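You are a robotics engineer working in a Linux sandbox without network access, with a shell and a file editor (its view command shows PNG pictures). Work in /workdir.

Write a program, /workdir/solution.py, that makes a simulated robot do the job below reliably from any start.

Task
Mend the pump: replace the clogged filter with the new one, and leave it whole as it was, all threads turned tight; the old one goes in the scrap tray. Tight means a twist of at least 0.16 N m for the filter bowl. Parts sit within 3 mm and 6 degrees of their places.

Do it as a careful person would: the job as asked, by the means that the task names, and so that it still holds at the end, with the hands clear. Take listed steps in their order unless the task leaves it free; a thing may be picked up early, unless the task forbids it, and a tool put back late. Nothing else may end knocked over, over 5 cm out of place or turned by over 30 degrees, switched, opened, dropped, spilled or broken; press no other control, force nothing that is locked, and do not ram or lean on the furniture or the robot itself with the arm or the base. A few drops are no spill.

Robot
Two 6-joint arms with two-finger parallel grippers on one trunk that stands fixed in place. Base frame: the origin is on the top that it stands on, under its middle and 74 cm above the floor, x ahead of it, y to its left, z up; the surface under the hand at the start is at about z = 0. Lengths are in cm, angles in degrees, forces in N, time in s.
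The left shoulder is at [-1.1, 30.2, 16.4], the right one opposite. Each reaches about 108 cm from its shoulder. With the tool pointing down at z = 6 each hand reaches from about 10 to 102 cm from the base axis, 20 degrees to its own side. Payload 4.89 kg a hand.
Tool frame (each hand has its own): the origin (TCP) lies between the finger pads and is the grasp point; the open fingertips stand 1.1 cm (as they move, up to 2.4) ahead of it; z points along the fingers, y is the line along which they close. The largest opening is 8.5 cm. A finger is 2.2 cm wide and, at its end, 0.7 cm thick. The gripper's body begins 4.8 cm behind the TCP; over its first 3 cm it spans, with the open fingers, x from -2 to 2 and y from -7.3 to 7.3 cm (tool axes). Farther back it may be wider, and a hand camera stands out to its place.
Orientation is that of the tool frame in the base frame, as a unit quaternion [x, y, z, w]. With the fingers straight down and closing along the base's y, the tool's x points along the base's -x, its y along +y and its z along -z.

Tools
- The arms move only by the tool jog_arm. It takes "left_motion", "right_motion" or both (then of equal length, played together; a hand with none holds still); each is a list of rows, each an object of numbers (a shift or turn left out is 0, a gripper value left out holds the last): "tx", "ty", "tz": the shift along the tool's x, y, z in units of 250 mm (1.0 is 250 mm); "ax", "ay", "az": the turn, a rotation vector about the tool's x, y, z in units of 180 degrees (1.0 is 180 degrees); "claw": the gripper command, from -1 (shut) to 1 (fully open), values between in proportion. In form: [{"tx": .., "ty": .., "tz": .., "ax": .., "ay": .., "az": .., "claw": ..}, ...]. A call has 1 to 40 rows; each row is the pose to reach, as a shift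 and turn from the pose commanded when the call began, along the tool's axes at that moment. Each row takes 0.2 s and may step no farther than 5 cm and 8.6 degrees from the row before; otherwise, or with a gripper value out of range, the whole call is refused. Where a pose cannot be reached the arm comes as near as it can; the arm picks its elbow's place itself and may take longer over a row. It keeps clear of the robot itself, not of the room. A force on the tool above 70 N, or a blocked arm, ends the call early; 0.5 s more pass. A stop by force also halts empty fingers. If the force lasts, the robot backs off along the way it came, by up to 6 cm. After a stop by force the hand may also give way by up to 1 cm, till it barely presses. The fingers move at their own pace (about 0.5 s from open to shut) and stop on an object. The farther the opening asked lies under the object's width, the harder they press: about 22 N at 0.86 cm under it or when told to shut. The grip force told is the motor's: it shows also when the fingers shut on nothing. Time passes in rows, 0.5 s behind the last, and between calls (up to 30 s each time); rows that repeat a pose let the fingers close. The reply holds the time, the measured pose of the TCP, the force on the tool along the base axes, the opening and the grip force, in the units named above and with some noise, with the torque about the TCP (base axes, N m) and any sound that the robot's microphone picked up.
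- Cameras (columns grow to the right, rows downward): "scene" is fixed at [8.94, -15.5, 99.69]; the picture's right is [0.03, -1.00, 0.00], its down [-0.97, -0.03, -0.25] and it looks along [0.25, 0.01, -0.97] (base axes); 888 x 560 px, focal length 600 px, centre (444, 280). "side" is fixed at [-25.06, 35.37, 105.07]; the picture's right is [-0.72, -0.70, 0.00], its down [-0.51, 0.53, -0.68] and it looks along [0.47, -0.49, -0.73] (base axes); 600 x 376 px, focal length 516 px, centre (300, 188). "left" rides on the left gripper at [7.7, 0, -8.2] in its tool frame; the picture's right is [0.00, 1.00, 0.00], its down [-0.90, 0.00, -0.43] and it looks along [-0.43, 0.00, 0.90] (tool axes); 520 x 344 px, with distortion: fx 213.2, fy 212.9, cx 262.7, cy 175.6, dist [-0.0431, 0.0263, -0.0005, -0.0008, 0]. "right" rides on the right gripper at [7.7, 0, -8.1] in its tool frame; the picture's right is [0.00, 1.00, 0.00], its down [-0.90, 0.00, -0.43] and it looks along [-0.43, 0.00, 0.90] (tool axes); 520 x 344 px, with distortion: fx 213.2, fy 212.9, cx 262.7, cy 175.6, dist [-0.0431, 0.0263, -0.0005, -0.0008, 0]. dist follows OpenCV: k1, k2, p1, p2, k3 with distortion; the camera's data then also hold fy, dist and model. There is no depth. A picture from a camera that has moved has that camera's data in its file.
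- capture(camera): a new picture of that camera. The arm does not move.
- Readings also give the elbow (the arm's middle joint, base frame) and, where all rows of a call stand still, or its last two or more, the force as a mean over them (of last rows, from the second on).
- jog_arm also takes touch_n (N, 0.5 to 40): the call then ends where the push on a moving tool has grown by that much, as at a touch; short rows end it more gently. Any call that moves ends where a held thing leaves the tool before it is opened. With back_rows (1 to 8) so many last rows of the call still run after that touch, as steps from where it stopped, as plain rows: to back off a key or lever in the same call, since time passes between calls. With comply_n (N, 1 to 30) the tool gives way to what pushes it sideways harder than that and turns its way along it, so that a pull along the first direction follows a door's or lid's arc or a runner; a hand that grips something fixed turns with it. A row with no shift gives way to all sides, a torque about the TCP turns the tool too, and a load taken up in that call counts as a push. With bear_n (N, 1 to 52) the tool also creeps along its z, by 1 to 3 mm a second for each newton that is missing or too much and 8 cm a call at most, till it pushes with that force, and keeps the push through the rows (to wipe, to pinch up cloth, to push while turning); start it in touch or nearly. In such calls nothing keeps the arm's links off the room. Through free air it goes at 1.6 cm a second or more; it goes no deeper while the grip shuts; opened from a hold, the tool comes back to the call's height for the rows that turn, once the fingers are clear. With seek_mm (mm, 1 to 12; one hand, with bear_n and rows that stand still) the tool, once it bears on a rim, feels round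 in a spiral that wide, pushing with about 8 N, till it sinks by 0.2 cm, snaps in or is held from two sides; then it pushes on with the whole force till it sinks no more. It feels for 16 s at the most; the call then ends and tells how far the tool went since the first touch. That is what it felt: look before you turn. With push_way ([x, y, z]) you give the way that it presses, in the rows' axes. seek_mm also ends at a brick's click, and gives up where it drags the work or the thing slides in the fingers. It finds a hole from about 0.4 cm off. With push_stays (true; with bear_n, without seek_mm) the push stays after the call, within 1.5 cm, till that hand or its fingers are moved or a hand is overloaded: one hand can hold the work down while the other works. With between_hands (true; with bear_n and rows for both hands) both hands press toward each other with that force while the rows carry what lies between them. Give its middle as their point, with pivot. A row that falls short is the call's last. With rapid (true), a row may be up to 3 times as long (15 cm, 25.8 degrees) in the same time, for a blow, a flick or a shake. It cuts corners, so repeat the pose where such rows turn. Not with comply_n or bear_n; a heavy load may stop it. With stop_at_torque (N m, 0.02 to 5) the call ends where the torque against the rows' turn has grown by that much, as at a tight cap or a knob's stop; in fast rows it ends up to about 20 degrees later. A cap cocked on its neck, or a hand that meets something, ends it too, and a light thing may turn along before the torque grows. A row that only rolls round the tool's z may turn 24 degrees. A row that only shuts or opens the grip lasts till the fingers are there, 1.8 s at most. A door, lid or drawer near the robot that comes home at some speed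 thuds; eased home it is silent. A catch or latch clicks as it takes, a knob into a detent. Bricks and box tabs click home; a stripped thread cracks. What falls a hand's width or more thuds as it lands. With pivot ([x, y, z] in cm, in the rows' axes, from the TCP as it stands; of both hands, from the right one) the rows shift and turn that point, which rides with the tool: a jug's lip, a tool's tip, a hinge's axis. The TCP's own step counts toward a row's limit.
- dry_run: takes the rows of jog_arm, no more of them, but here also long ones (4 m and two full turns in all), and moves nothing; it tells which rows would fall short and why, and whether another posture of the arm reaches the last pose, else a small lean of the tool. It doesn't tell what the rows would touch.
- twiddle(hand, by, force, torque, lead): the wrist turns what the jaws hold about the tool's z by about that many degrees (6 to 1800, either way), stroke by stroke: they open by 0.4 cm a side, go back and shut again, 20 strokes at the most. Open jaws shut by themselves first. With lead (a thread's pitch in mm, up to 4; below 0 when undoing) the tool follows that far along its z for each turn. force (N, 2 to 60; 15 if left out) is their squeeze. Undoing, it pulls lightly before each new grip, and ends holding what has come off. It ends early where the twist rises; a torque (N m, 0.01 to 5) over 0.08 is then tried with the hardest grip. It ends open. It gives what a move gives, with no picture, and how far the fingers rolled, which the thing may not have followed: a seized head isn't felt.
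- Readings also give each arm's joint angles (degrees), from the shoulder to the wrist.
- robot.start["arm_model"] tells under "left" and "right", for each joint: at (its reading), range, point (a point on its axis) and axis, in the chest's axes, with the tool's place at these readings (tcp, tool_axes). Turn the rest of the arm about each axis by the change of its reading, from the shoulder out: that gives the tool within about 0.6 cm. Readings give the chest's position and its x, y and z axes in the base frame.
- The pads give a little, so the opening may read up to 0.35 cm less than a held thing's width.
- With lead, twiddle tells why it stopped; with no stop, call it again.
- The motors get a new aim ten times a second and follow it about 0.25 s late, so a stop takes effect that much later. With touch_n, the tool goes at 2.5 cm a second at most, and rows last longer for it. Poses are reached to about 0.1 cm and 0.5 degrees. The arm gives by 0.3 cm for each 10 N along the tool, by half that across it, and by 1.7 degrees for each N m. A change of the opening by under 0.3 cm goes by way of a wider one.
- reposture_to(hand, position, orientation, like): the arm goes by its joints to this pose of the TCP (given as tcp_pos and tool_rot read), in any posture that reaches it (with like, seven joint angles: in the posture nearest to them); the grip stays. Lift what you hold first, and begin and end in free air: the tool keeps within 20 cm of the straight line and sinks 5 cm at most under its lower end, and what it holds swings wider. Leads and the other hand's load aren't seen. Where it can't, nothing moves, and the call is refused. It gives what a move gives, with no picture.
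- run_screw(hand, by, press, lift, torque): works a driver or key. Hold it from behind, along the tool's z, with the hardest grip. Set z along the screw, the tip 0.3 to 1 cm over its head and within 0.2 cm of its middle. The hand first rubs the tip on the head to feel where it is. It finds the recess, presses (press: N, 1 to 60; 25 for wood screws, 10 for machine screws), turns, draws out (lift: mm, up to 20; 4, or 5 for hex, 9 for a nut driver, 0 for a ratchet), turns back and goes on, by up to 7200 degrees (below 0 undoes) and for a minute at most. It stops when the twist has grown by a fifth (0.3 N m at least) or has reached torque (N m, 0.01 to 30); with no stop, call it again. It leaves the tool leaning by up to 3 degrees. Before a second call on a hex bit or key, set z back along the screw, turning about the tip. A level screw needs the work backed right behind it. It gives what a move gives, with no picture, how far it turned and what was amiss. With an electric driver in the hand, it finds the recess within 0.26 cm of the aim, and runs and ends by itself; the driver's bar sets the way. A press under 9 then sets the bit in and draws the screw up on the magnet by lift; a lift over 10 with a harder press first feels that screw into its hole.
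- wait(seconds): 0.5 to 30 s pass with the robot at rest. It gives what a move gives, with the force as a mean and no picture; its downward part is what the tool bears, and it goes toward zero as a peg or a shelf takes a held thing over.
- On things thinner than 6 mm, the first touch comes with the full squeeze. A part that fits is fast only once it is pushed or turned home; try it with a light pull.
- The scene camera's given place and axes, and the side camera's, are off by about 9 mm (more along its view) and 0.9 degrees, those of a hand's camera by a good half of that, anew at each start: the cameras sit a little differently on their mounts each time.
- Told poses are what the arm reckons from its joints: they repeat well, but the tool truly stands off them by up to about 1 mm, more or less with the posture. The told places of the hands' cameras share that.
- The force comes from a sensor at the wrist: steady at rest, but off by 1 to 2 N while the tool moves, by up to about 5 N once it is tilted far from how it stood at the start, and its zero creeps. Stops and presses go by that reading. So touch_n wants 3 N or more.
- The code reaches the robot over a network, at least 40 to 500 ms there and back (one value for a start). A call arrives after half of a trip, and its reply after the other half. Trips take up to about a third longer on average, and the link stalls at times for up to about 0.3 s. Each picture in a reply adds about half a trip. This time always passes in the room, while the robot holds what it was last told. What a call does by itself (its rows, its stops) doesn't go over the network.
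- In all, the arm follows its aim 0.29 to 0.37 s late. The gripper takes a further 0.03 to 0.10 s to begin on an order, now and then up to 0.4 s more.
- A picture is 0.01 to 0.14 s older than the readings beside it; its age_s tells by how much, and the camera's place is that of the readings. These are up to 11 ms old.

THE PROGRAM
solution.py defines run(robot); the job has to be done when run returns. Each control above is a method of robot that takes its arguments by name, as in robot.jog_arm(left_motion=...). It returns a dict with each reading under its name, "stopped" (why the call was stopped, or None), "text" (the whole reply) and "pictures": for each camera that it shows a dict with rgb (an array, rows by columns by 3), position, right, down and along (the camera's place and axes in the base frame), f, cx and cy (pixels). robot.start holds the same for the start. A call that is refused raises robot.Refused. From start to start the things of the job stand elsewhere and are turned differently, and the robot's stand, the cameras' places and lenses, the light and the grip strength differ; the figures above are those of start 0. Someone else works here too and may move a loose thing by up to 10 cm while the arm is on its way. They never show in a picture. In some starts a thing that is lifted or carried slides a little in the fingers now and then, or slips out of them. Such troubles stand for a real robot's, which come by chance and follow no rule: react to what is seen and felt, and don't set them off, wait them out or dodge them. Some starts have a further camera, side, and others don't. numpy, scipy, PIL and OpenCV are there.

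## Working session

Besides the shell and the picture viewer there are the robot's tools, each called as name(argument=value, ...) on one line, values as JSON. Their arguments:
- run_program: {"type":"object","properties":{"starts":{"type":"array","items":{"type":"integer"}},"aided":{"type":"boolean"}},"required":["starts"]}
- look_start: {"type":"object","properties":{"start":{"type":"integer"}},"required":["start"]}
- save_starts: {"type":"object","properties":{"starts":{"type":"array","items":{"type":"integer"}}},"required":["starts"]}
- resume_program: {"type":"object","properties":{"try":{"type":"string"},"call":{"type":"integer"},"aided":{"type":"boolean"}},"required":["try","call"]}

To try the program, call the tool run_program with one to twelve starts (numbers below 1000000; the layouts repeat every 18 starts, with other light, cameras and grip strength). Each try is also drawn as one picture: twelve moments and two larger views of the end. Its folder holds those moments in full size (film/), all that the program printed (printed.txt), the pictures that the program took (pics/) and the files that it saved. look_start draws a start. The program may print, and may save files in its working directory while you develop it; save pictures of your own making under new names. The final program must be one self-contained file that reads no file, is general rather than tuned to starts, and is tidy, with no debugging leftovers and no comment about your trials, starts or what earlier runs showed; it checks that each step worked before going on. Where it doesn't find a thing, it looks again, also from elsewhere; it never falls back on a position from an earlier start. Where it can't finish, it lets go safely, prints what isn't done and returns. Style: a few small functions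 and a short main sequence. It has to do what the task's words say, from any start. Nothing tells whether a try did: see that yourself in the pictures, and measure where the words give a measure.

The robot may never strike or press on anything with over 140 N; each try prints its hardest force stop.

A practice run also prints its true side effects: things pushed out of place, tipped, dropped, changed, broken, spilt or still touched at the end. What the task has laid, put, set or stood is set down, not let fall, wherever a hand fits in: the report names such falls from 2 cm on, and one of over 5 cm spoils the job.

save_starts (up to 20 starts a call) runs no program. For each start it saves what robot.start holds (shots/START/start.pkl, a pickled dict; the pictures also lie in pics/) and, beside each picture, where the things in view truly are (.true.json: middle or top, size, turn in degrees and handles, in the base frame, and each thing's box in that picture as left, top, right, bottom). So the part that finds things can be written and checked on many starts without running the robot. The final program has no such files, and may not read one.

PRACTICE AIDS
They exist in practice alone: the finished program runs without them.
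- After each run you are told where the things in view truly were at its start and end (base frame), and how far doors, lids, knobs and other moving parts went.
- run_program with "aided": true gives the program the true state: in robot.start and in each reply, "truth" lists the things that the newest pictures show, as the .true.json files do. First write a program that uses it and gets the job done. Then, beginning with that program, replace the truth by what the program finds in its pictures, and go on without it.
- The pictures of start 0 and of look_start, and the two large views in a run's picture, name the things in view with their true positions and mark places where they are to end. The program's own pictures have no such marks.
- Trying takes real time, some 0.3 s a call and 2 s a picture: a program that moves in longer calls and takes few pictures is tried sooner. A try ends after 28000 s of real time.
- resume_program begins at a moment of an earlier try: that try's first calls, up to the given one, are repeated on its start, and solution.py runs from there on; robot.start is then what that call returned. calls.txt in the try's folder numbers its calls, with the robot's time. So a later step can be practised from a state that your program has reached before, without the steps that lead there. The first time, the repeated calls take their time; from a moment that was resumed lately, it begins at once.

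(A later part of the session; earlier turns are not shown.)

View /workdir/my/a.png

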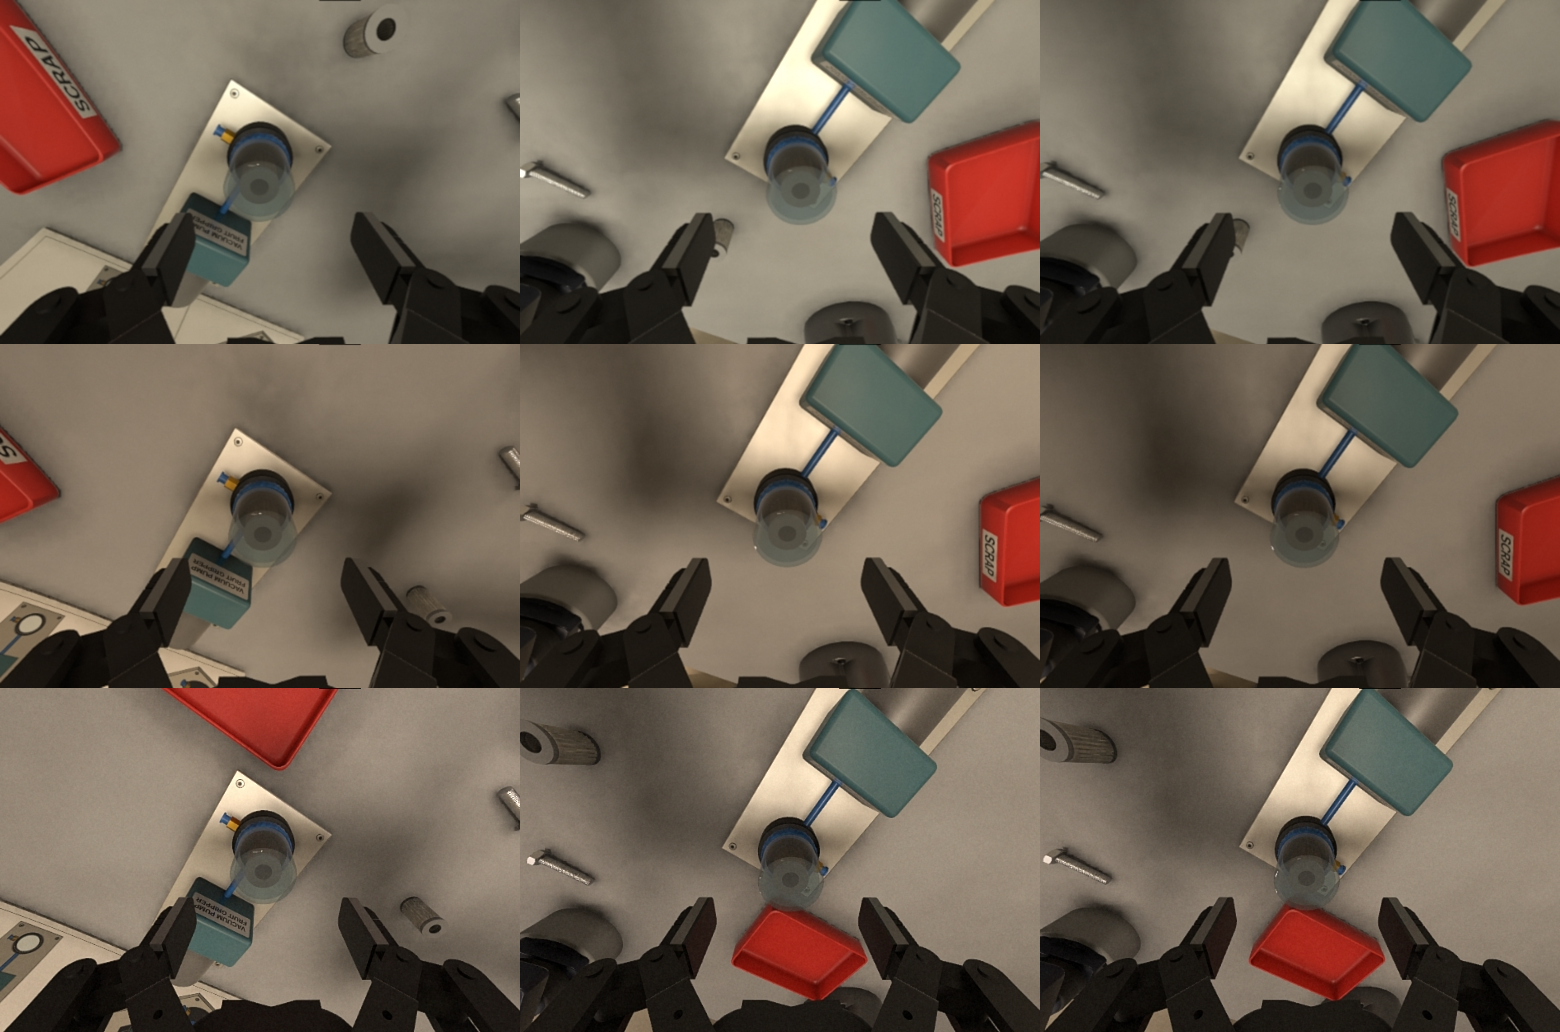

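```bash
cd /workdir && wc -l pump.py && cat -n pump.py | sed -n 1,330p
```

```text
710 pump.py
     1	"""Mends the pump: bowl off, clogged filter into the scrap tray, new filter in, bowl screwed tight.
     2	
     3	The left hand does the work and finds everything with its own camera; the right arm is moved out of its way.
     4	Lengths are in cm, angles in degrees, forces in N and torques in N m, all in the base frame.
     5	"""
     6	from collections import namedtuple
     7	
     8	import cv2
     9	import numpy as np
    10	from scipy.spatial.transform import Rotation
    11	
    12	UP = np.array([0.0, 0.0, 1.0])
    13	TRAVEL_Z = 14.2      # at this height of the TCP, whatever it holds clears the pump
    14	LOOK_GAP = 9.0       # close looks are taken from this far above a part's mark
    15	GOOD_MATCH = 0.55
    16	FAR_EDGE = 52        # the work area ends at this x
    17	TRAY_FLOOR = 0.4
    18	THREAD_PITCH = 0.3
    19	STROKE = 280         # one turn of the wrist
    20	LEANS = (-30, 60)    # a quarter turn of the hand that keeps it off the table
    21	TIGHT = 0.16         # the least twist of a tight bowl
    22	TRIES = 5
    23	VIEWPOINTS = [((26, -12, 30), 0), ((38, -26, 26), -20), ((38, 6, 26), 20), ((28, -34, 26), -60),
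    24	              ((26, 8, 26), 50), ((22, -12, 26), -180)]
    25	
    26	# A part is a stack of cylinders: (from, to, radius, shade as in shades(), opacity), measured from its foot.
    27	# mark: the height of its clearest feature; seat: the height of its foot on the pump;
    28	# back: how far behind its middle the TCP holds it; grey: how much brightness counts beside colour.
    29	Part = namedtuple('Part', 'name length width mark seat back grey pieces')
    30	Seen = namedtuple('Seen', 'score middle axis')
    31	
    32	
    33	def filter_part(name, pleats):
    34	    cap, bore = (-0.1, 0, 0), (-1.1, -0.05, -0.05)
    35	    return Part(name, 4.4, 2.8, 4.4, 3.9, 1.5, 1.0, (
    36	        (0, 0, 0.62, bore, 1), (0, 0.3, 1.4, cap, 1), (0.3, 4.1, 1.38, pleats, 1),
    37	        (4.1, 4.4, 1.4, cap, 1), (4.4, 4.4, 0.62, bore, 1)))
    38	
    39	
    40	NEW = filter_part('new filter', (0.3, -0.04, -0.05))
    41	OLD = filter_part('clogged filter', (-0.5, -0.39, -0.29))
    42	BOWL = Part('filter bowl', 6.3, 5.0, 1.4, 3.05, 1.0, 0.25, (
    43	    (0, 0, 2.2, (-0.3, 0, 0.1), 0.5), (0, 1.4, 2.62, (-0.3, 0.32, 0.29), 1),
    44	    (1.4, 1.4, 2.2, (-0.4, 0, -0.1), 0.9), (1.4, 6.3, 2.45, (-0.1, 0.02, 0.28), 0.65)))
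    45	
    46	
    47	class Trouble(Exception):
    48	    """Something did not go as planned; the step can be tried again."""
    49	
    50	
    51	def heading(degrees):
    52	    return np.array([np.cos(np.radians(degrees)), np.sin(np.radians(degrees)), 0.0])
    53	
    54	
    55	def apart(a, b):
    56	    """The distance between two places as seen from above."""
    57	    return np.linalg.norm(np.subtract(a[:2], b[:2]))
    58	
    59	
    60	# ---------------------------------------------------------------- pictures
    61	
    62	def project(pic, points):
    63	    """The pixels at which points of the base frame show."""
    64	    rays = points - pic['position']
    65	    depth = np.maximum(rays @ pic['along'], 1e-3)
    66	    x, y = rays @ pic['right'] / depth, rays @ pic['down'] / depth
    67	    k1, k2, p1, p2, k3 = pic['dist']
    68	    r2 = np.minimum(x * x + y * y, 4)
    69	    gain = 1 + r2 * (k1 + r2 * (k2 + r2 * k3))
    70	    return np.stack([pic['cx'] + pic['f'] * (x * gain + 2 * p1 * x * y + p2 * (r2 + 2 * x * x)),
    71	                     pic['cy'] + pic['fy'] * (y * gain + 2 * p2 * x * y + p1 * (r2 + 2 * y * y))], -1)
    72	
    73	
    74	def shades(rgb):
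    75	    """Brightness, blueness and greenness of each pixel, relative to the table."""
    76	    c = np.log(cv2.GaussianBlur(rgb / np.median(rgb[:230], axis=(0, 1)), (0, 0), 0.6) + 0.15)
    77	    return np.float32(np.dstack([c.mean(2), c[..., 2] - c[..., 1], 0.3 * np.tanh((c[..., 1] - c[..., 0]) / 0.1)]))
    78	
    79	
    80	def level_grid(centre, n, res):
    81	    steps = np.arange(-n, n + 1) * res
    82	    return np.dstack(np.meshgrid(steps, steps, [0.0])) + centre
    83	
    84	
    85	def plan_view(pic, grid):
    86	    """The picture's shades at the points of a level grid."""
    87	    return cv2.remap(pic['shades'], np.float32(project(pic, grid)), None, cv2.INTER_LINEAR,
    88	                     borderMode=cv2.BORDER_REPLICATE)
    89	
    90	
    91	def in_view(pic, points):
    92	    """Which points show in the picture ahead of the fingers."""
    93	    pixels = project(pic, points)
    94	    return ((pixels > 0) & (pixels < [pic['rgb'].shape[1], 230])).all(-1)
    95	
    96	
    97	def sketch(part, foot, axis, eye, centre, res, ground):
    98	    """Draws the plan view that the part would give round centre, and the window in which to compare it."""
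    99	    ring = np.array([heading(a)[:2] for a in range(0, 360, 12)]) @ np.linalg.svd(axis[None])[2][1:]
   100	    pieces = sorted(part.pieces, key=lambda p: -abs((p[0] + p[1]) / 2 - (eye - foot) @ axis))
   101	    rays = np.array([np.vstack([foot + axis * h + ring * p[2] for h in p[:2]]) for p in pieces]) - eye
   102	    outlines = (eye + rays * (centre[2] - eye[2]) / rays[..., 2:] - centre)[..., :2] / res
   103	    n = int(np.abs(outlines).max() + 0.8 / res) + 1
   104	    canvas = np.full((2 * n + 1, 2 * n + 1, 3), ground, np.float32)
   105	    cover = np.zeros(canvas.shape[:2], np.float32)
   106	    for outline, (*_, shade, opacity) in zip(outlines, pieces):
   107	        fine = np.zeros((4 * len(cover),) * 2, np.uint8)
   108	        cv2.fillConvexPoly(fine, cv2.convexHull(np.int32(((outline + n) * 4 + 1.5) * 16)), 255, shift=4)
   109	        inside = cv2.resize(fine, cover.shape, interpolation=cv2.INTER_AREA) / np.float32(255)
   110	        canvas += (np.float32(shade) - canvas) * (inside * opacity)[..., None]
   111	        cover = np.maximum(cover, inside)
   112	    window = np.float32(cv2.GaussianBlur(cover, (0, 0), 0.3 / res) > 0.05)
   113	    return cv2.GaussianBlur(canvas, (0, 0), 0.8), window
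   114	
   115	
   116	def detail(image, part, res):
   117	    """Takes grain and soft shadows out of a plan view and weighs its channels."""
   118	    image = cv2.GaussianBlur(np.float32(image), (0, 0), 0.1 / res)
   119	    image[..., 0] -= cv2.GaussianBlur(image[..., 0], (0, 0), 0.6 / res)
   120	    return image * np.float32([part.grey, 1.5, 1])
   121	
   122	
   123	def summit(left, middle, right):
   124	    """Where the parabola through three samples peaks, from the middle one."""
   125	    return np.clip((left - right) / min(2 * (left - 2 * middle + right), -1e-9), -0.5, 0.5)
   126	
   127	
   128	def match(pic, part, middle, axis, reach):
   129	    """Slides the part's sketch over the picture, up to reach each way, to where it fits best (1 is perfect)."""
   130	    foot = middle - axis * part.length / 2
   131	    centre = np.r_[middle[:2], (foot + axis * part.mark)[2]]
   132	    res = max((middle - pic['position']) @ pic['along'], 15) / pic['f']
   133	    ground = np.median(plan_view(pic, level_grid(middle, 6, 0.8)), axis=(0, 1)) * [0, 1, 1]
   134	    model, window = sketch(part, foot, axis, pic['position'], centre, res, ground)
   135	    slack = int(reach / res) + 2
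   136	    view = detail(plan_view(pic, level_grid(centre, len(window) // 2 + slack, res)) - ground, part, res)
   137	    model = detail(model - ground, part, res) * window[..., None]
   138	    scores = 2 * cv2.matchTemplate(view, model, cv2.TM_CCORR) / (
   139	        cv2.matchTemplate((view ** 2).sum(2), window, cv2.TM_CCORR) + (model ** 2).sum())
   140	    c, r = np.add(cv2.minMaxLoc(scores[1:-1, 1:-1])[3], 1)
   141	    shift = np.array([c + summit(*scores[r, c - 1:c + 2]), r + summit(*scores[r - 1:r + 2, c])]) - slack
   142	    return Seen(float(scores[r, c]), middle + np.r_[shift * res, 0], axis)
   143	
   144	
   145	def seated_poses(part):
   146	    return [(part.seat + part.length / 2, UP)]
   147	
   148	
   149	def loose_poses(part, step):
   150	    """The ways a part can rest on the table, as (height of its middle, axis)."""
   151	    standing = [UP, -UP] if part is BOWL else [UP]
   152	    lying = [heading(a) for a in range(0, 360 if part is BOWL else 180, step)]
   153	    return [(part.length / 2, axis) for axis in standing] + [(part.width / 2, axis) for axis in lying]
   154	
   155	
   156	def best_fit(pic, part, place, reach, poses):
   157	    seen = max((match(pic, part, np.r_[place[:2], z], axis, reach) for z, axis in poses), key=lambda s: s.score)
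   158	    for _ in range(2):
   159	        seen = match(pic, part, seen.middle, seen.axis, 0.5)
   160	    return seen
   161	
   162	
   163	def candidates(pic, part, poses):
   164	    """The places in the work area where the part may be, likeliest first."""
   165	    tiles = np.mgrid[11:FAR_EDGE:9, -52:30:9, 0:1].reshape(3, -1).T
   166	    fits = sorted((best_fit(pic, part, tile, 4.6, poses) for tile in tiles[in_view(pic, tiles)]),
   167	                  key=lambda s: -s.score)
   168	    return [s for i, s in enumerate(fits)
   169	            if s.score > GOOD_MATCH and all(apart(s.middle, other.middle) > 6 for other in fits[:i])]
   170	
   171	
   172	def patch_corners(pic, centre, reach, is_colour):
   173	    """The corners of the largest patch of a colour at the height of centre, or None."""
   174	    res = 0.25
   175	    grid = level_grid(centre, int(reach / res), res)
   176	    mask = np.uint8(is_colour(*plan_view(pic, grid).transpose(2, 0, 1)) & in_view(pic, grid))
   177	    patches = cv2.findContours(cv2.morphologyEx(mask, cv2.MORPH_OPEN, np.ones((5, 5))),
   178	                               cv2.RETR_EXTERNAL, cv2.CHAIN_APPROX_SIMPLE)[0]
   179	    patches = [p for p in patches if cv2.contourArea(p) * res ** 2 > 12]
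   180	    if patches:
   181	        return grid[0, 0, :2] + cv2.boxPoints(cv2.minAreaRect(max(patches, key=cv2.contourArea))) * res
   182	
   183	
   184	def tray_corners(pic):
   185	    return patch_corners(pic, np.array([30, -15, 2.4]), 48, lambda light, blue, green: (green < -0.28) & (blue > -0.3))
   186	
   187	
   188	def housing_corners(pic, axis):
   189	    return patch_corners(pic, np.r_[axis, 7.0], 14, lambda light, blue, green: (green > 0.27) & (blue < 0.18))
   190	
   191	
   192	def clutter_points(pic):
   193	    """The points of the table that are not seen to be bare."""
   194	    grid = level_grid(np.array([28, -12, 0]), 120, 0.3)
   195	    view = cv2.GaussianBlur(plan_view(pic, grid), (0, 0), 1)
   196	    rough = np.abs(view - cv2.GaussianBlur(view, (0, 0), 3)).max(2) > 0.08
   197	    return grid[rough | ~in_view(pic, grid)][::4, :2]
   198	
   199	
   200	# ---------------------------------------------------------------- hands
   201	
   202	def attitude(yaw, pitch):
   203	    """Fingers down, turned by yaw about the vertical and leant by pitch about the line they close along."""
   204	    return Rotation.from_euler('ZY', [yaw, 180 + pitch], degrees=True)
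   205	
   206	
   207	class Hand:
   208	    """One arm, moved along straight lines between poses (x, y, z, yaw, pitch)."""
   209	
   210	    def __init__(self, robot, side):
   211	        self.robot, self.side, self.reply = robot, side, robot.start
   212	        self.mid_yaw = 0.0    # the middle of the wrist's range
   213	        self.camera_error = np.zeros(3)    # in the tool's axes
   214	
   215	    def read(self, name):
   216	        return np.array(self.reply[f'{self.side}_{name}'], float)
   217	
   218	    @property
   219	    def rot(self):
   220	        return Rotation.from_quat(self.read('tool_rot'))
   221	
   222	    @property
   223	    def pose(self):
   224	        yaw, pitch, _ = (self.rot * attitude(0, 0).inv()).as_euler('ZYX', degrees=True)
   225	        return np.r_[self.read('tcp_pos'), self.nearest_yaw(yaw), pitch]
   226	
   227	    def nearest_yaw(self, yaw):
   228	        return self.mid_yaw + (yaw - self.mid_yaw + 180) % 360 - 180
   229	
   230	    def motion(self, poses):
   231	        back = self.rot.inv()
   232	        moves = [np.r_[back.apply(p[:3] - self.read('tcp_pos')) / 25, (back * attitude(*p[3:])).as_rotvec() / np.pi]
   233	                 for p in poses]
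   234	        return {f'{self.side}_motion': [dict(zip(('tx', 'ty', 'tz', 'ax', 'ay', 'az'), m.tolist())) for m in moves]}
   235	
   236	    def reaches(self, *goals):
   237	        """Whether the arm can rise to travel height and go through these poses in turn."""
   238	        here = self.pose
   239	        corners = np.array([here, (*here[:2], max(here[2], TRAVEL_Z), *here[3:]), *goals])
   240	        way = [pose for a, b in zip(corners, corners[1:]) for pose in np.linspace(a, b, 5)[1:]]
   241	        return 'every row is in reach' in self.robot.dry_run(**self.motion(way))['text']
   242	
   243	    def go(self, *goal, step=3.0, **feel):
   244	        """Moves to a pose; what goal leaves out at its end stays. With feel, tells whether that ended the move."""
   245	        start = self.pose
   246	        goal = np.r_[goal, start[len(goal):]]
   247	        rows = max(np.linalg.norm((goal - start)[:3]) / step, np.linalg.norm((goal - start)[3:]) / 7.5)
   248	        way = [*np.linspace(start, goal, int(rows) + 2)[1:], goal]
   249	        for i in range(0, len(way), 40):
   250	            self.reply = self.robot.jog_arm(**self.motion(way[i:i + 40]), **feel)
   251	            if self.reply['stopped'] and feel:
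   252	                return True
   253	            if self.reply['stopped']:
   254	                raise Trouble(self.reply['stopped'])
   255	        if not feel and (np.abs(self.pose - goal) > [1, 1, 1, 4, 4]).any():
   256	            raise Trouble(f'the {self.side} arm fell short of {goal.round(1)}')
   257	        return False
   258	
   259	    def travel(self, x, y, z, yaw, pitch):
   260	        """Goes to a pose over the top of everything on the table."""
   261	        here = self.pose
   262	        if apart(here, (x, y)) > 1.5 or np.abs(here[3:] - [yaw, pitch]).max() > 10:
   263	            if here[2] < TRAVEL_Z - 1:
   264	                self.go(*here[:2], TRAVEL_Z)
   265	            if z < TRAVEL_Z - 1:
   266	                self.go(x, y, TRAVEL_Z, yaw, pitch)
   267	        self.go(x, y, z, yaw, pitch)
   268	
   269	    def touches(self, z, force=5, step=0.2):
   270	        """Moves gently up or down to a height; tells whether it met something on the way."""
   271	        return self.go(*self.pose[:2], z, step=step, touch_n=force)
   272	
   273	    def grip(self, opening):
   274	        claw = float(np.clip(opening / 4.25 - 1, -1, 1))
   275	        self.reply = self.robot.jog_arm(**{f'{self.side}_motion': [{'claw': claw}]})
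   276	
   277	    def holds(self, part):
   278	        return abs(self.read('opening') - part.width) < 0.6 and self.read('finger_force') > 5
   279	
   280	    def picture(self):
   281	        pic = dict(self.robot.capture(camera=self.side)['pictures'][self.side])
   282	        pic.update(shades=shades(pic['rgb']), position=pic['position'] - self.rot.apply(self.camera_error))
   283	        return pic
   284	
   285	
   286	# ---------------------------------------------------------------- finding things
   287	
   288	class Job:
   289	    """The hands, and what is known about the things on the table."""
   290	
   291	    def __init__(self, robot):
   292	        self.hand, self.other_hand = Hand(robot, 'left'), Hand(robot, 'right')
   293	        self.axis = None                   # where the filter and the bowl sit on the pump
   294	        self.housing = self.tray = None    # their corners
   295	        self.clutter = None
   296	        self.gauge = None                  # what feel_top told of the bowl before it was undone
   297	        self.places = {}                   # where each part was last
   298	        self.held = None
   299	
   300	
   301	def seated(job, part):
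   302	    return Seen(1, np.r_[job.axis, part.seat + part.length / 2], UP)
   303	
   304	
   305	def on_pump(seen):
   306	    return seen.middle[2] > 5
   307	
   308	
   309	def room(job, points, part):
   310	    """How far each point is from the pump, the tray's walls, the other parts and the far edge."""
   311	    motor = job.housing + (job.housing.mean(0) - job.axis) * 0.8
   312	    walls = [np.linspace(box, np.roll(box, 1, 0), 12).reshape(-1, 2) for box in (job.tray, job.housing, motor)]
   313	    others = [(*seen.middle[:2], other.length / 2) for other, seen in job.places.items() if other is not part]
   314	    discs = np.array([(*point, 0) for point in np.vstack(walls)] + others + [(*job.axis, 4)])
   315	    gaps = np.linalg.norm(points[:, None, :2] - discs[:, :2], axis=2) - discs[:, 2]
   316	    return np.minimum(gaps.min(1), FAR_EDGE - points[:, 0])
   317	
   318	
   319	def stance(job, part, place, axis=UP):
   320	    """The yaw and pitch at which the arm reaches a part at this place with most room for the fingers."""
   321	    hand = job.hand
   322	    yaw_now = hand.pose[3]
   323	    yaws = yaw_now + np.arange(0, 360, 15) if axis[2] else np.degrees(np.arctan2(axis[1], axis[0])) + np.r_[0, 180]
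   324	
   325	    def cost(yaw):
   326	        fingers = place + np.outer([-5, -3, 3, 5], heading(yaw + 90))
   327	        return abs(yaw - yaw_now) / 200 - min(room(job, fingers, part).min(), 3)
   328	
   329	    yaws = sorted((yaw for yaw in hand.nearest_yaw(yaws) if abs(yaw - hand.mid_yaw) < STROKE / 2), key=cost)
   330	    for pitch in (0, -12, -24):
```

```bash
cd /workdir && cat -n pump.py | sed -n 330,700p
```

```text
   330	    for pitch in (0, -12, -24):
   331	        for yaw in yaws:
   332	            if hand.reaches((*place[:2], TRAVEL_Z, yaw, pitch), (*place, yaw, pitch)):
   333	                return yaw, pitch
   334	    raise Trouble(f'the place {place.round(1)} is out of reach')
   335	
   336	
   337	def free_spot(job, part):
   338	    """A bare place on the table, by choice beside the pump on the left arm's side."""
   339	    wish = np.r_[job.axis + (3, 12), 0]
   340	    spots = level_grid(wish, 16, 2).reshape(-1, 3)
   341	    bare = np.array([np.linalg.norm(job.clutter - spot[:2], axis=1).min() for spot in spots])
   342	    merit = np.minimum(bare, 8) + np.minimum(room(job, spots, part), 14) - np.linalg.norm(spots - wish, axis=1) / 4
   343	    return spots[np.argmax(np.where(bare > 5, merit, merit - 100))]
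   344	
   345	
   346	def overviews(job):
   347	    """Pictures of the table from one viewpoint after another."""
   348	    for place, yaw in VIEWPOINTS:
   349	        if job.hand.reaches((*place, yaw, 0)):
   350	            job.hand.travel(*place, yaw, 0)
   351	            yield job.hand.picture()
   352	
   353	
   354	def look(job, part, place):
   355	    """One picture from where the hand is: the part near this place, on the pump or off it, or None."""
   356	    pic = job.hand.picture()
   357	    if apart(place, job.axis) < 4 and best_fit(pic, part, job.axis, 0.7, seated_poses(part)).score > GOOD_MATCH - 0.1:
   358	        return seated(job, part)
   359	    seen = best_fit(pic, part, place, 6, loose_poses(part, 15))
   360	    rival = match(pic, OLD if part is NEW else NEW, seen.middle, seen.axis, 0.5)
   361	    if seen.score > max(GOOD_MATCH, rival.score):
   362	        return seen
   363	
   364	
   365	def close_look(job, part, seen):
   366	    """Centres the hand over the part, going after it if it has moved; None if it is not there."""
   367	    for _ in range(6):
   368	        mark = seen.middle + seen.axis * (part.mark - part.length / 2)
   369	        job.hand.travel(*seen.middle[:2], mark[2] + LOOK_GAP, *stance(job, part, seen.middle, seen.axis))
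   370	        before, seen = seen, look(job, part, seen.middle)
   371	        if seen is None or (np.linalg.norm(seen.middle - before.middle) < 0.35 and abs(seen.axis @ before.axis) > 0.9):
   372	            return seen
   373	
   374	
   375	def guesses(job, part):
   376	    """Where to look for a part: where it was last, then wherever something looks like it from afar."""
   377	    if part in job.places:
   378	        yield job.places[part]
   379	    for pic in overviews(job):
   380	        found = candidates(pic, part, loose_poses(part, 30)) + [best_fit(pic, part, job.axis, 1, seated_poses(part))]
   381	        yield from [seen for seen in sorted(found, key=lambda s: -s.score)[:2] if seen.score > GOOD_MATCH]
   382	
   383	
   384	def find(job, part):
   385	    """Ends with the open hand over the part."""
   386	    job.hand.grip(8.5)
   387	    for guess in guesses(job, part):
   388	        try:
   389	            seen = close_look(job, part, guess)
   390	        except Trouble:
   391	            continue
   392	        if seen:
   393	            job.places[part] = seen
   394	            return seen
   395	    raise Trouble(f'the {part.name} was not found')
   396	
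   397	
   398	def find_tray(job):
   399	    """Looks for the tray from here, and from the viewpoints if it does not show."""
   400	    corners = tray_corners(job.hand.picture())
   401	    if corners is None:
   402	        corners = next((c for c in map(tray_corners, overviews(job)) if c is not None), None)
   403	    if corners is None:
   404	        raise Trouble('the scrap tray was not found')
   405	    job.tray = corners
   406	
   407	
   408	def in_tray(job, place, margin):
   409	    return cv2.pointPolygonTest(np.float32(job.tray), tuple(map(float, place[:2])), True) > margin
   410	
   411	
   412	# ---------------------------------------------------------------- handling things
   413	
   414	def hold_height(part, seen):
   415	    """How far above the lowest point of a part that rests like this the TCP holds it."""
   416	    return (part.length if seen.axis[2] else part.width) / 2 + part.back
   417	
   418	
   419	def reach_for(job, part, seen):
   420	    """Lowers the open fingers round the part, with a last look on the way."""
   421	    hand = job.hand
   422	    hand.grip(part.width + 2.4)
   423	    z = seen.middle[2] + part.back
   424	    hand.go(*seen.middle[:2], z + 4.5)
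   425	    again = look(job, part, seen.middle)
   426	    if again is None or apart(again.middle, seen.middle) > 0.6:
   427	        raise Trouble(f'the {part.name} has moved')
   428	    if hand.touches(z, step=0.5) and hand.pose[2] > z + 0.8:
   429	        raise Trouble(f'the fingers met something beside the {part.name}')
   430	
   431	
   432	def take_hold(job, part):
   433	    job.hand.grip(0)
   434	    if not job.hand.holds(part):
   435	        raise Trouble(f'the fingers missed the {part.name}')
   436	
   437	
   438	def pick_up(job, part, seen):
   439	    reach_for(job, part, seen)
   440	    take_hold(job, part)
   441	    if job.hand.touches(job.hand.pose[2] + 2, force=10, step=0.5):
   442	        raise Trouble(f'the {part.name} did not come up')
   443	    job.held = part
   444	
   445	
   446	def check_hold(job):
   447	    if not job.hand.holds(job.held):
   448	        raise Trouble(f'the {job.held.name} slipped out')
   449	
   450	
   451	def release(job):
   452	    """Opens the fingers and notes where the part that they held should now be."""
   453	    part, job.held = job.held, None
   454	    job.places[part] = Seen(0, np.r_[job.hand.pose[:2], part.length / 2], UP)
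   455	    job.hand.grip(part.width + 2)
   456	
   457	
   458	def set_down(job, place, z, yaw, pitch):
   459	    """Lowers the held part until it rests, which should be with the TCP at about z, and lets go."""
   460	    job.hand.travel(*place[:2], z + 3, yaw, pitch)
   461	    if not job.hand.touches(z - 2, force=4):
   462	        raise Trouble(f'the {job.held.name} found no rest at {place.round(1)}')
   463	    check_hold(job)
   464	    release(job)
   465	
   466	
   467	def park(job):
   468	    """Sets the held part down on a bare place of the table."""
   469	    part = job.held
   470	    spot, z = free_spot(job, part), hold_height(part, job.places[part])
   471	    set_down(job, spot, z, stance(job, part, spot + UP * z)[0], job.hand.pose[4])
   472	
   473	
   474	def yaw_for_leaning(job, part, spot):
   475	    """The yaw at which the hand has room to lean both ways at this spot."""
   476	    yaws = sorted(job.hand.mid_yaw + np.arange(-135, 136, 15),
   477	                  key=lambda yaw: -room(job, spot + np.outer([-13, -8, 8, 14, 20], heading(yaw)), part).min())
   478	    for yaw in yaws:
   479	        if job.hand.reaches((*spot[:2], TRAVEL_Z, yaw, 0), *[(*spot[:2], 3, yaw, pitch) for pitch in LEANS]):
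   480	            return yaw
   481	    raise Trouble(f'there is no room to right the {part.name}')
   482	
   483	
   484	def stand_up(job, part, seen):
   485	    """Rights a fallen part at a bare place, with one quarter turn, or two if it is upside down."""
   486	    hand = job.hand
   487	    first, last = LEANS[::-1] if part is BOWL and seen.axis @ heading(hand.pose[3]) > 0.5 else LEANS
   488	    pick_up(job, part, seen)
   489	    spot = free_spot(job, part)
   490	    yaw = yaw_for_leaning(job, part, spot)
   491	    set_down(job, spot, hold_height(part, seen), yaw, 0)
   492	    for height in [part.width, part.length] if seen.axis[2] else [part.length]:
   493	        middle = hand.pose[:3] + hand.rot.apply(UP) * part.back
   494	        hand.go(*middle - attitude(yaw, first).apply(UP) * part.back, yaw, first)
   495	        take_hold(job, part)
   496	        job.held = part
   497	        z = height / 2 + part.back * np.cos(np.radians(last))
   498	        hand.go(*spot[:2], z + 3)
   499	        hand.go(*spot[:2], z + 3, yaw, last)
   500	        set_down(job, spot, z, yaw, last)
   501	
   502	
   503	def turn_bowl(job, turn, **feel):
   504	    """One stroke of the wrist on the bowl, following the thread; a positive turn tightens."""
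   505	    hand = job.hand
   506	    hand.grip(BOWL.width + 1.8)
   507	    hand.go(*job.axis, hand.pose[2], hand.mid_yaw + turn / 2, 0)
   508	    take_hold(job, BOWL)
   509	    return hand.go(*job.axis, hand.pose[2] - THREAD_PITCH * turn / 360, hand.mid_yaw - turn / 2, 0, **feel)
   510	
   511	
   512	def unscrew(job, seen):
   513	    """Turns the bowl until it follows a light pull."""
   514	    hand = job.hand
   515	    reach_for(job, BOWL, seen)
   516	    for _ in range(6):
   517	        turn_bowl(job, -STROKE)
   518	        z = hand.pose[2]
   519	        if not hand.touches(z + 1.5, step=0.1):
   520	            job.held = BOWL
   521	            return
   522	        hand.go(*job.axis, z)
   523	    raise Trouble('the filter bowl does not come off')
   524	
   525	
   526	def screw_tight(job):
   527	    """Turns the bowl down until it stops, then on in small steps until the wrist feels enough twist."""
   528	    hand = job.hand
   529	    hand.go(*job.axis, BOWL.seat + BOWL.length / 2 + BOWL.back + 2 * THREAD_PITCH)
   530	    slack = hand.read('wrist_torque')[2]
   531	    if not any(turn_bowl(job, STROKE, bear_n=4, stop_at_torque=0.12) for _ in range(5)):
   532	        raise Trouble('the filter bowl does not tighten')
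   533	    for _ in range(10):
   534	        hand.go(*hand.pose[:3], hand.pose[3] - 3)
   535	        twist = hand.read('wrist_torque')[2] - slack
   536	        if twist > 2 * TIGHT:
   537	            break
   538	    hand.grip(BOWL.width + 2.4)
   539	    if twist < 1.3 * TIGHT:
   540	        raise Trouble('the filter bowl does not take the twist')
   541	
   542	
   543	def fetch(job, part):
   544	    """Ends with the part upright in the hand, wherever and however it was."""
   545	    for _ in range(3):
   546	        seen = find(job, part)
   547	        if part is BOWL and on_pump(seen):
   548	            return unscrew(job, seen)
   549	        if seen.axis[2] > 0:
   550	            return pick_up(job, part, seen)
   551	        stand_up(job, part, seen)
   552	    raise Trouble(f'the {part.name} does not stay upright')
   553	
   554	
   555	def put_on_pump(job, play):
   556	    """Lowers the held part to within play of its seat, feeling for the way in, and lets go."""
   557	    hand, part = job.hand, job.held
   558	    z = part.seat + part.length / 2 + part.back
   559	    hand.travel(*job.axis, z + 4, hand.mid_yaw, hand.pose[4])
   560	    hand.touches(z - 0.5)
   561	    check_hold(job)
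   562	    if hand.pose[2] > z + play:
   563	        hand.go(bear_n=10, seek_mm=6)
   564	    if hand.pose[2] > z + play + 0.8:
   565	        raise Trouble(f'the {part.name} did not go onto the pump')
   566	    release(job)
   567	    job.places[part] = seated(job, part)
   568	
   569	
   570	def feel_top(job, part):
   571	    """Presses lightly on the part in the pump with the shut fingers; tells the TCP's height over its due top."""
   572	    hand = job.hand
   573	    top = part.seat + part.length
   574	    hand.travel(*job.axis, top + 5, hand.pose[3], 0)
   575	    hand.grip(0)
   576	    if not hand.touches(top + 1.5, force=6):
   577	        raise Trouble(f'the {part.name} is not on the pump')
   578	    height = hand.pose[2] - top
   579	    hand.go(*job.axis, top + 5)
   580	    return height
   581	
   582	
   583	def check_home(job, part):
   584	    if abs(feel_top(job, part) - job.gauge) > 0.2:
   585	        raise Trouble(f'the {part.name} does not sit as it should')
   586	
   587	
   588	def let_go(job):
   589	    """Leaves the hand empty and above the work, with what it held set down safely."""
   590	    hand = job.hand
   591	    if job.held and hand.holds(job.held):
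   592	        park(job)
   593	    elif job.held:
   594	        release(job)
   595	    elif hand.read('finger_force') > 5:
   596	        hand.grip(hand.read('opening') + 2)
   597	    hand.go(*hand.pose[:2], max(hand.pose[2], TRAVEL_Z))
   598	
   599	
   600	# ---------------------------------------------------------------- the steps
   601	
   602	def make_room(job):
   603	    """Swings the right arm round behind its base, so that the left hand reaches the whole work area."""
   604	    left, right = job.hand, job.other_hand
   605	    left.go(left.pose[0] - 3, left.pose[1], 34)
   606	    left.go(30, 8, 30)
   607	    for place in [right.pose[:2], (34, -30), (20, -19), (4, -17), (-12, -25)]:
   608	        right.go(*place, 52)
   609	
   610	
   611	def centre_on_pump(job, place):
   612	    """Looks at the bowl from two opposite sides: the mean is the pump's axis, the rest the camera's error."""
   613	    hand = job.hand
   614	    z = BOWL.seat + BOWL.mark + LOOK_GAP
   615	    hand.travel(*place[:2], z, 0, 0)
   616	    hand.mid_yaw = hand.pose[3] - hand.read('joint angles')[-1]
   617	    hand.camera_error = np.zeros(3)
   618	    views = []
   619	    for turn in (90, -90):
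   620	        hand.go(*place[:2], z, hand.mid_yaw + turn, 0)
   621	        views.append(best_fit(hand.picture(), BOWL, place, 2.5, seated_poses(BOWL)))
   622	    if min(view.score for view in views) < GOOD_MATCH - 0.1 or apart(views[0].middle, views[1].middle) > 3:
   623	        return False
   624	    job.axis = (views[0].middle + views[1].middle)[:2] / 2
   625	    hand.camera_error = hand.rot.inv().apply(views[1].middle - views[0].middle) / 2
   626	    return True
   627	
   628	
   629	def survey(job):
   630	    """Finds the pump, the tray, the new filter and the bare places of the table."""
   631	    for pic in overviews(job):
   632	        bowls = candidates(pic, BOWL, seated_poses(BOWL))
   633	        job.housing = housing_corners(pic, bowls[0].middle[:2]) if bowls else None
   634	        if job.housing is None:
   635	            continue
   636	        job.clutter = clutter_points(pic)
   637	        find_tray(job)
   638	        if centre_on_pump(job, bowls[0].middle):
   639	            job.places = {part: seated(job, part) for part in (BOWL, OLD)}
   640	            job.places.update((NEW, seen) for seen in candidates(pic, NEW, [(NEW.length / 2, UP)])[:1])
   641	            job.gauge = feel_top(job, BOWL)
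   642	            return
   643	    raise Trouble('the pump was not found')
   644	
   645	
   646	def remove_bowl(job):
   647	    fetch(job, BOWL)
   648	    park(job)
   649	
   650	
   651	def scrap_old_filter(job):
   652	    seen = find(job, OLD)
   653	    if not in_tray(job, seen.middle, 1):
   654	        pick_up(job, OLD, seen)
   655	        z = TRAY_FLOOR + hold_height(OLD, seen)
   656	        for _ in range(3):
   657	            middle = np.r_[job.tray.mean(0), z]
   658	            job.hand.travel(*middle[:2], z + 6, *stance(job, OLD, middle))
   659	            find_tray(job)
   660	            if in_tray(job, middle, 3.5):
   661	                break
   662	        set_down(job, middle, z, *stance(job, OLD, middle))
   663	        seen = find(job, OLD)
   664	    find_tray(job)
   665	    if not in_tray(job, seen.middle, 1):
   666	        raise Trouble('the clogged filter is not in the tray')
   667	
   668	
   669	def fit_new_filter(job):
   670	    fetch(job, NEW)
   671	    put_on_pump(job, play=0.25)
   672	    check_home(job, NEW)
   673	
   674	
   675	def fit_bowl(job):
   676	    fetch(job, BOWL)
   677	    put_on_pump(job, play=0.25 + 2 * THREAD_PITCH)
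   678	    screw_tight(job)
   679	    check_home(job, BOWL)
   680	
   681	
   682	def stand_back(job):
   683	    job.hand.travel(*VIEWPOINTS[0][0], job.hand.mid_yaw, 0)
   684	
   685	
   686	def works(job, step):
   687	    try:
   688	        step(job)
   689	        return True
   690	    except (Trouble, job.hand.robot.Refused) as trouble:
   691	        print(f'{step.__name__}: {trouble}')
   692	        return False
   693	
   694	
   695	def get_done(job, step):
   696	    """Tries a step until it has worked. Between tries, and before giving up, the hand lets go safely."""
   697	    for _ in range(TRIES):
   698	        if works(job, step):
   699	            return True
   700	        if not any(works(job, let_go) for _ in range(3)):
```

```bash
cd /workdir && cat harness.py; echo ------; cat spy.py; echo ------; cat logs.sh; echo -----; cat solution.py; echo ----; cat sheet.py; ls; ls runs | tail -30
```

```text
"""Development only: logs pump.py against the truth."""
import sys, pickle, traceback, time, numpy as np
import pump
from spy import Spy
np.set_printoptions(precision=2, suppress=True, linewidth=200)
SNUG = []
def wrap(name, fmt):
    f = getattr(pump, name)
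    def g(*a, **k):
        r = f(*a, **k)
        s = fmt(r, *a, **k)
        if s: print(f'[{SPY.n} {SPY.t:.0f}s] {name}', s)
        return r
    g.__name__ = name
    setattr(pump, name, g)
def tr(part):
    t = SPY.T.get(part.name); return f"{t['centre']} tilt {t['tilt']}" if t else '-'
def setup(robot, verbose=True, keep=False):
    global SPY
    sys.stdout = open('log.txt', 'w', buffering=1)
    SPY = Spy(robot)
    def looked(r, job, part, place):
        if r is None: return f'{part.name} NONE near {place[:2]} truth {tr(part)}'
        t = SPY.T.get(part.name); e = (r.middle - t['centre']) if t else np.zeros(3)
        if verbose or np.abs(e[:2]).max() > 0.45 or r.score < 0.6: return f"{part.name} {r.score:.2f} ax {r.axis} err {e} z {job.hand.pose[2]:.1f} yaw {job.hand.pose[3]:.0f}"
    wrap('look', looked)
    wrap('feel_top', lambda r, job, part: f'{part.name} {r:.2f} F {job.hand.read("force")}')
    wrap('centre_on_pump', lambda r, job, place: f'{r} axis {job.axis} cam {job.hand.camera_error} mid {job.hand.mid_yaw:.0f}')
    if verbose:
        wrap('free_spot', lambda r, job, part: f'{r}')
        wrap('find_tray', lambda r, job: f"err {job.tray.mean(0) - SPY.T['scrap tray']['centre'][:2]} size {np.linalg.norm(np.diff(job.tray[:3], axis=0), axis=1)}")
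        wrap('release', lambda r, job: f'{job.hand.pose}')
        wrap('turn_bowl', lambda r, job, turn, **k: f'{r} {job.hand.pose} F {job.hand.read("force")} T {job.hand.read("wrist_torque")}')
    wrap('screw_tight', lambda r, job: f'{SNUG}')
    go = pump.Hand.go
    def logged(self, *goal, **k):
        r = go(self, *goal, **k)
        if 'seek_mm' in k: print('   seek', self.pose, (self.reply['stopped'] or '')[20:110], [l[-22:] for l in self.reply['text'].split('\n') if 'since the first' in l])
        if 'stop_at_torque' in k: SNUG.append(('Y' if r else 'N') + f'{self.pose[3]:.0f}/{self.pose[2]:.2f}')
        if len(goal) == 4 and not k and SNUG: SNUG.append(float(self.read('wrist_torque')[2]))
        return r
    pump.Hand.go = logged
    if keep:
        shots = []; pic = pump.Hand.picture
        def kept(self):
            p = pic(self); shots.append(dict(tag=traceback.extract_stack()[-2].name, pic={k: v for k, v in p.items() if k != 'shades'}, truth=dict(SPY.T), pose=self.pose, n=SPY.n))
            pickle.dump(shots, open('looks.pkl', 'wb')); return p
        pump.Hand.picture = kept
    return SPY
def finish(spy):
    spy.capture(camera='left')
    print(f'END {spy.t:.0f}s calls {spy.n}', {n[:7]: (spy.T[n]['centre'], spy.T[n]['tilt'], spy.T[n]['yaw']) for n in ('new filter', 'filter bowl', 'clogged filter', 'scrap tray') if n in spy.T})
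------
"""Development only: wraps the robot, keeps the newest truth, and logs unexpected motion of things."""
import numpy as np
from scipy.spatial.transform import Rotation as Rot
WATCH = ('new filter', 'filter bowl', 'clogged filter', 'scrap tray')
class Spy:
    def __init__(s, robot):
        s._r = robot; s.start = robot.start; s.Refused = robot.Refused; s.T = {}; s.prev = {}; s.n = 0; s.pose = None; s.t = 0
        s._note(robot.start, 'start')
    def _note(s, rep, name):
        if 'left_tcp_pos' in rep:
            s.pose = (np.array(rep['left_tcp_pos']), Rot.from_quat(rep['left_tool_rot'])); s.t = rep['time_s']; s.op = rep['left_opening']
        st = rep.get('stopped')
        if st and 'as much as was asked' not in st and 'torque' not in st and 'it sank' not in st: print(f'   [{s.n} {s.t:.0f}s] STOP', st[:230])
        for k in rep:
            if 'sound' in k or 'heard' in k or 'mic' in k: print(f'   [{s.n} {s.t:.0f}s] SOUND', k, rep[k])
        for t in rep.get('truth') or []:
            s.T[t['name']] = t
            if t['name'] not in WATCH or s.pose is None: continue
            c = np.array(t['centre']); loc = s.pose[1].inv().apply(c - s.pose[0])
            if t['name'] in s.prev:
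                c0, loc0, tilt0, op0 = s.prev[t['name']]
                moved = np.linalg.norm(c - c0) > 0.25; slid = np.linalg.norm(loc - loc0) > 0.22
                if (moved and slid) or abs(t['tilt'] - tilt0) > 2:
                    print(f"   [{s.n} {s.t:.0f}s] {t['name']}: {c0.tolist()}->{c.tolist()} tilt {tilt0}->{t['tilt']} in hand {loc0.round(1).tolist()}->{loc.round(1).tolist()} open {op0}->{s.op}")
            s.prev[t['name']] = (c, loc, t['tilt'], s.op)
    def __getattr__(s, name):
        f = getattr(s._r, name)
        def g(*a, **k):
            rep = f(*a, **k); s.n += 1
            if isinstance(rep, dict) and name != 'dry_run': s._note(rep, name)
            return rep
        return g
------
# logs of the newest batch (or the batch given)
b=${1:-$(ls /workdir/runs | tail -1 | cut -c1-3)}
for d in $(ls -d /workdir/runs/${b}_* | sort -V); do echo "== $(basename $d)"; cat $d/log.txt 2>/dev/null || cat $d/printed.txt; done
-----
import sys
sys.path.insert(0, '/workdir')
import pump, harness
def run(robot):
    spy = harness.setup(robot, verbose=False, keep=True)
    pump.run(spy)
    harness.finish(spy)
----
import cv2,sys,glob,numpy as np,os
# usage: sheet.py out cols scale files...
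out,cols,sc=sys.argv[1],int(sys.argv[2]),float(sys.argv[3])
ims=[]
for f in sys.argv[4:]:
    im=cv2.imread(f); im=cv2.resize(im,(int(520*sc),int(344*sc)),interpolation=cv2.INTER_CUBIC if im.shape[1]<520*sc else cv2.INTER_AREA)
    p=f.split('/'); cv2.putText(im,(p[-3][:3]+' ' if len(p)>2 else '')+p[-1][:-4],(4,14),0,0.5,(0,255,255),1); ims.append(im)
while len(ims)%cols: ims.append(np.zeros_like(ims[0]))
cv2.imwrite(out,np.vstack([np.hstack(ims[i:i+cols]) for i in range(0,len(ims),cols)]))
__pycache__
aided_v0.py
collect_v1.py
dump.py
ev1.py
ev2.py
ev3.py
ev4.py
harness.py
last.sh
lib.py
lib2.py
logs.sh
my
pics
pump.py
runs
sheet.py
shots
solution.py
spy.py
start0
vis0.py
vis1.py
vis2.py
vis3.py
vis4.py
008_start5
008_start6
008_start7
008_start8
008_start9
009_start3
010_start3
011_start3
012_start20
012_start25
012_start27
013_start18
013_start19
013_start23
013_start24
013_start26
013_start28
013_start34
013_start35
014_start0
015_start2
015_start3
016_start1
016_start10
016_start13
016_start17
016_start2
016_start3
016_start5
016_start6
```

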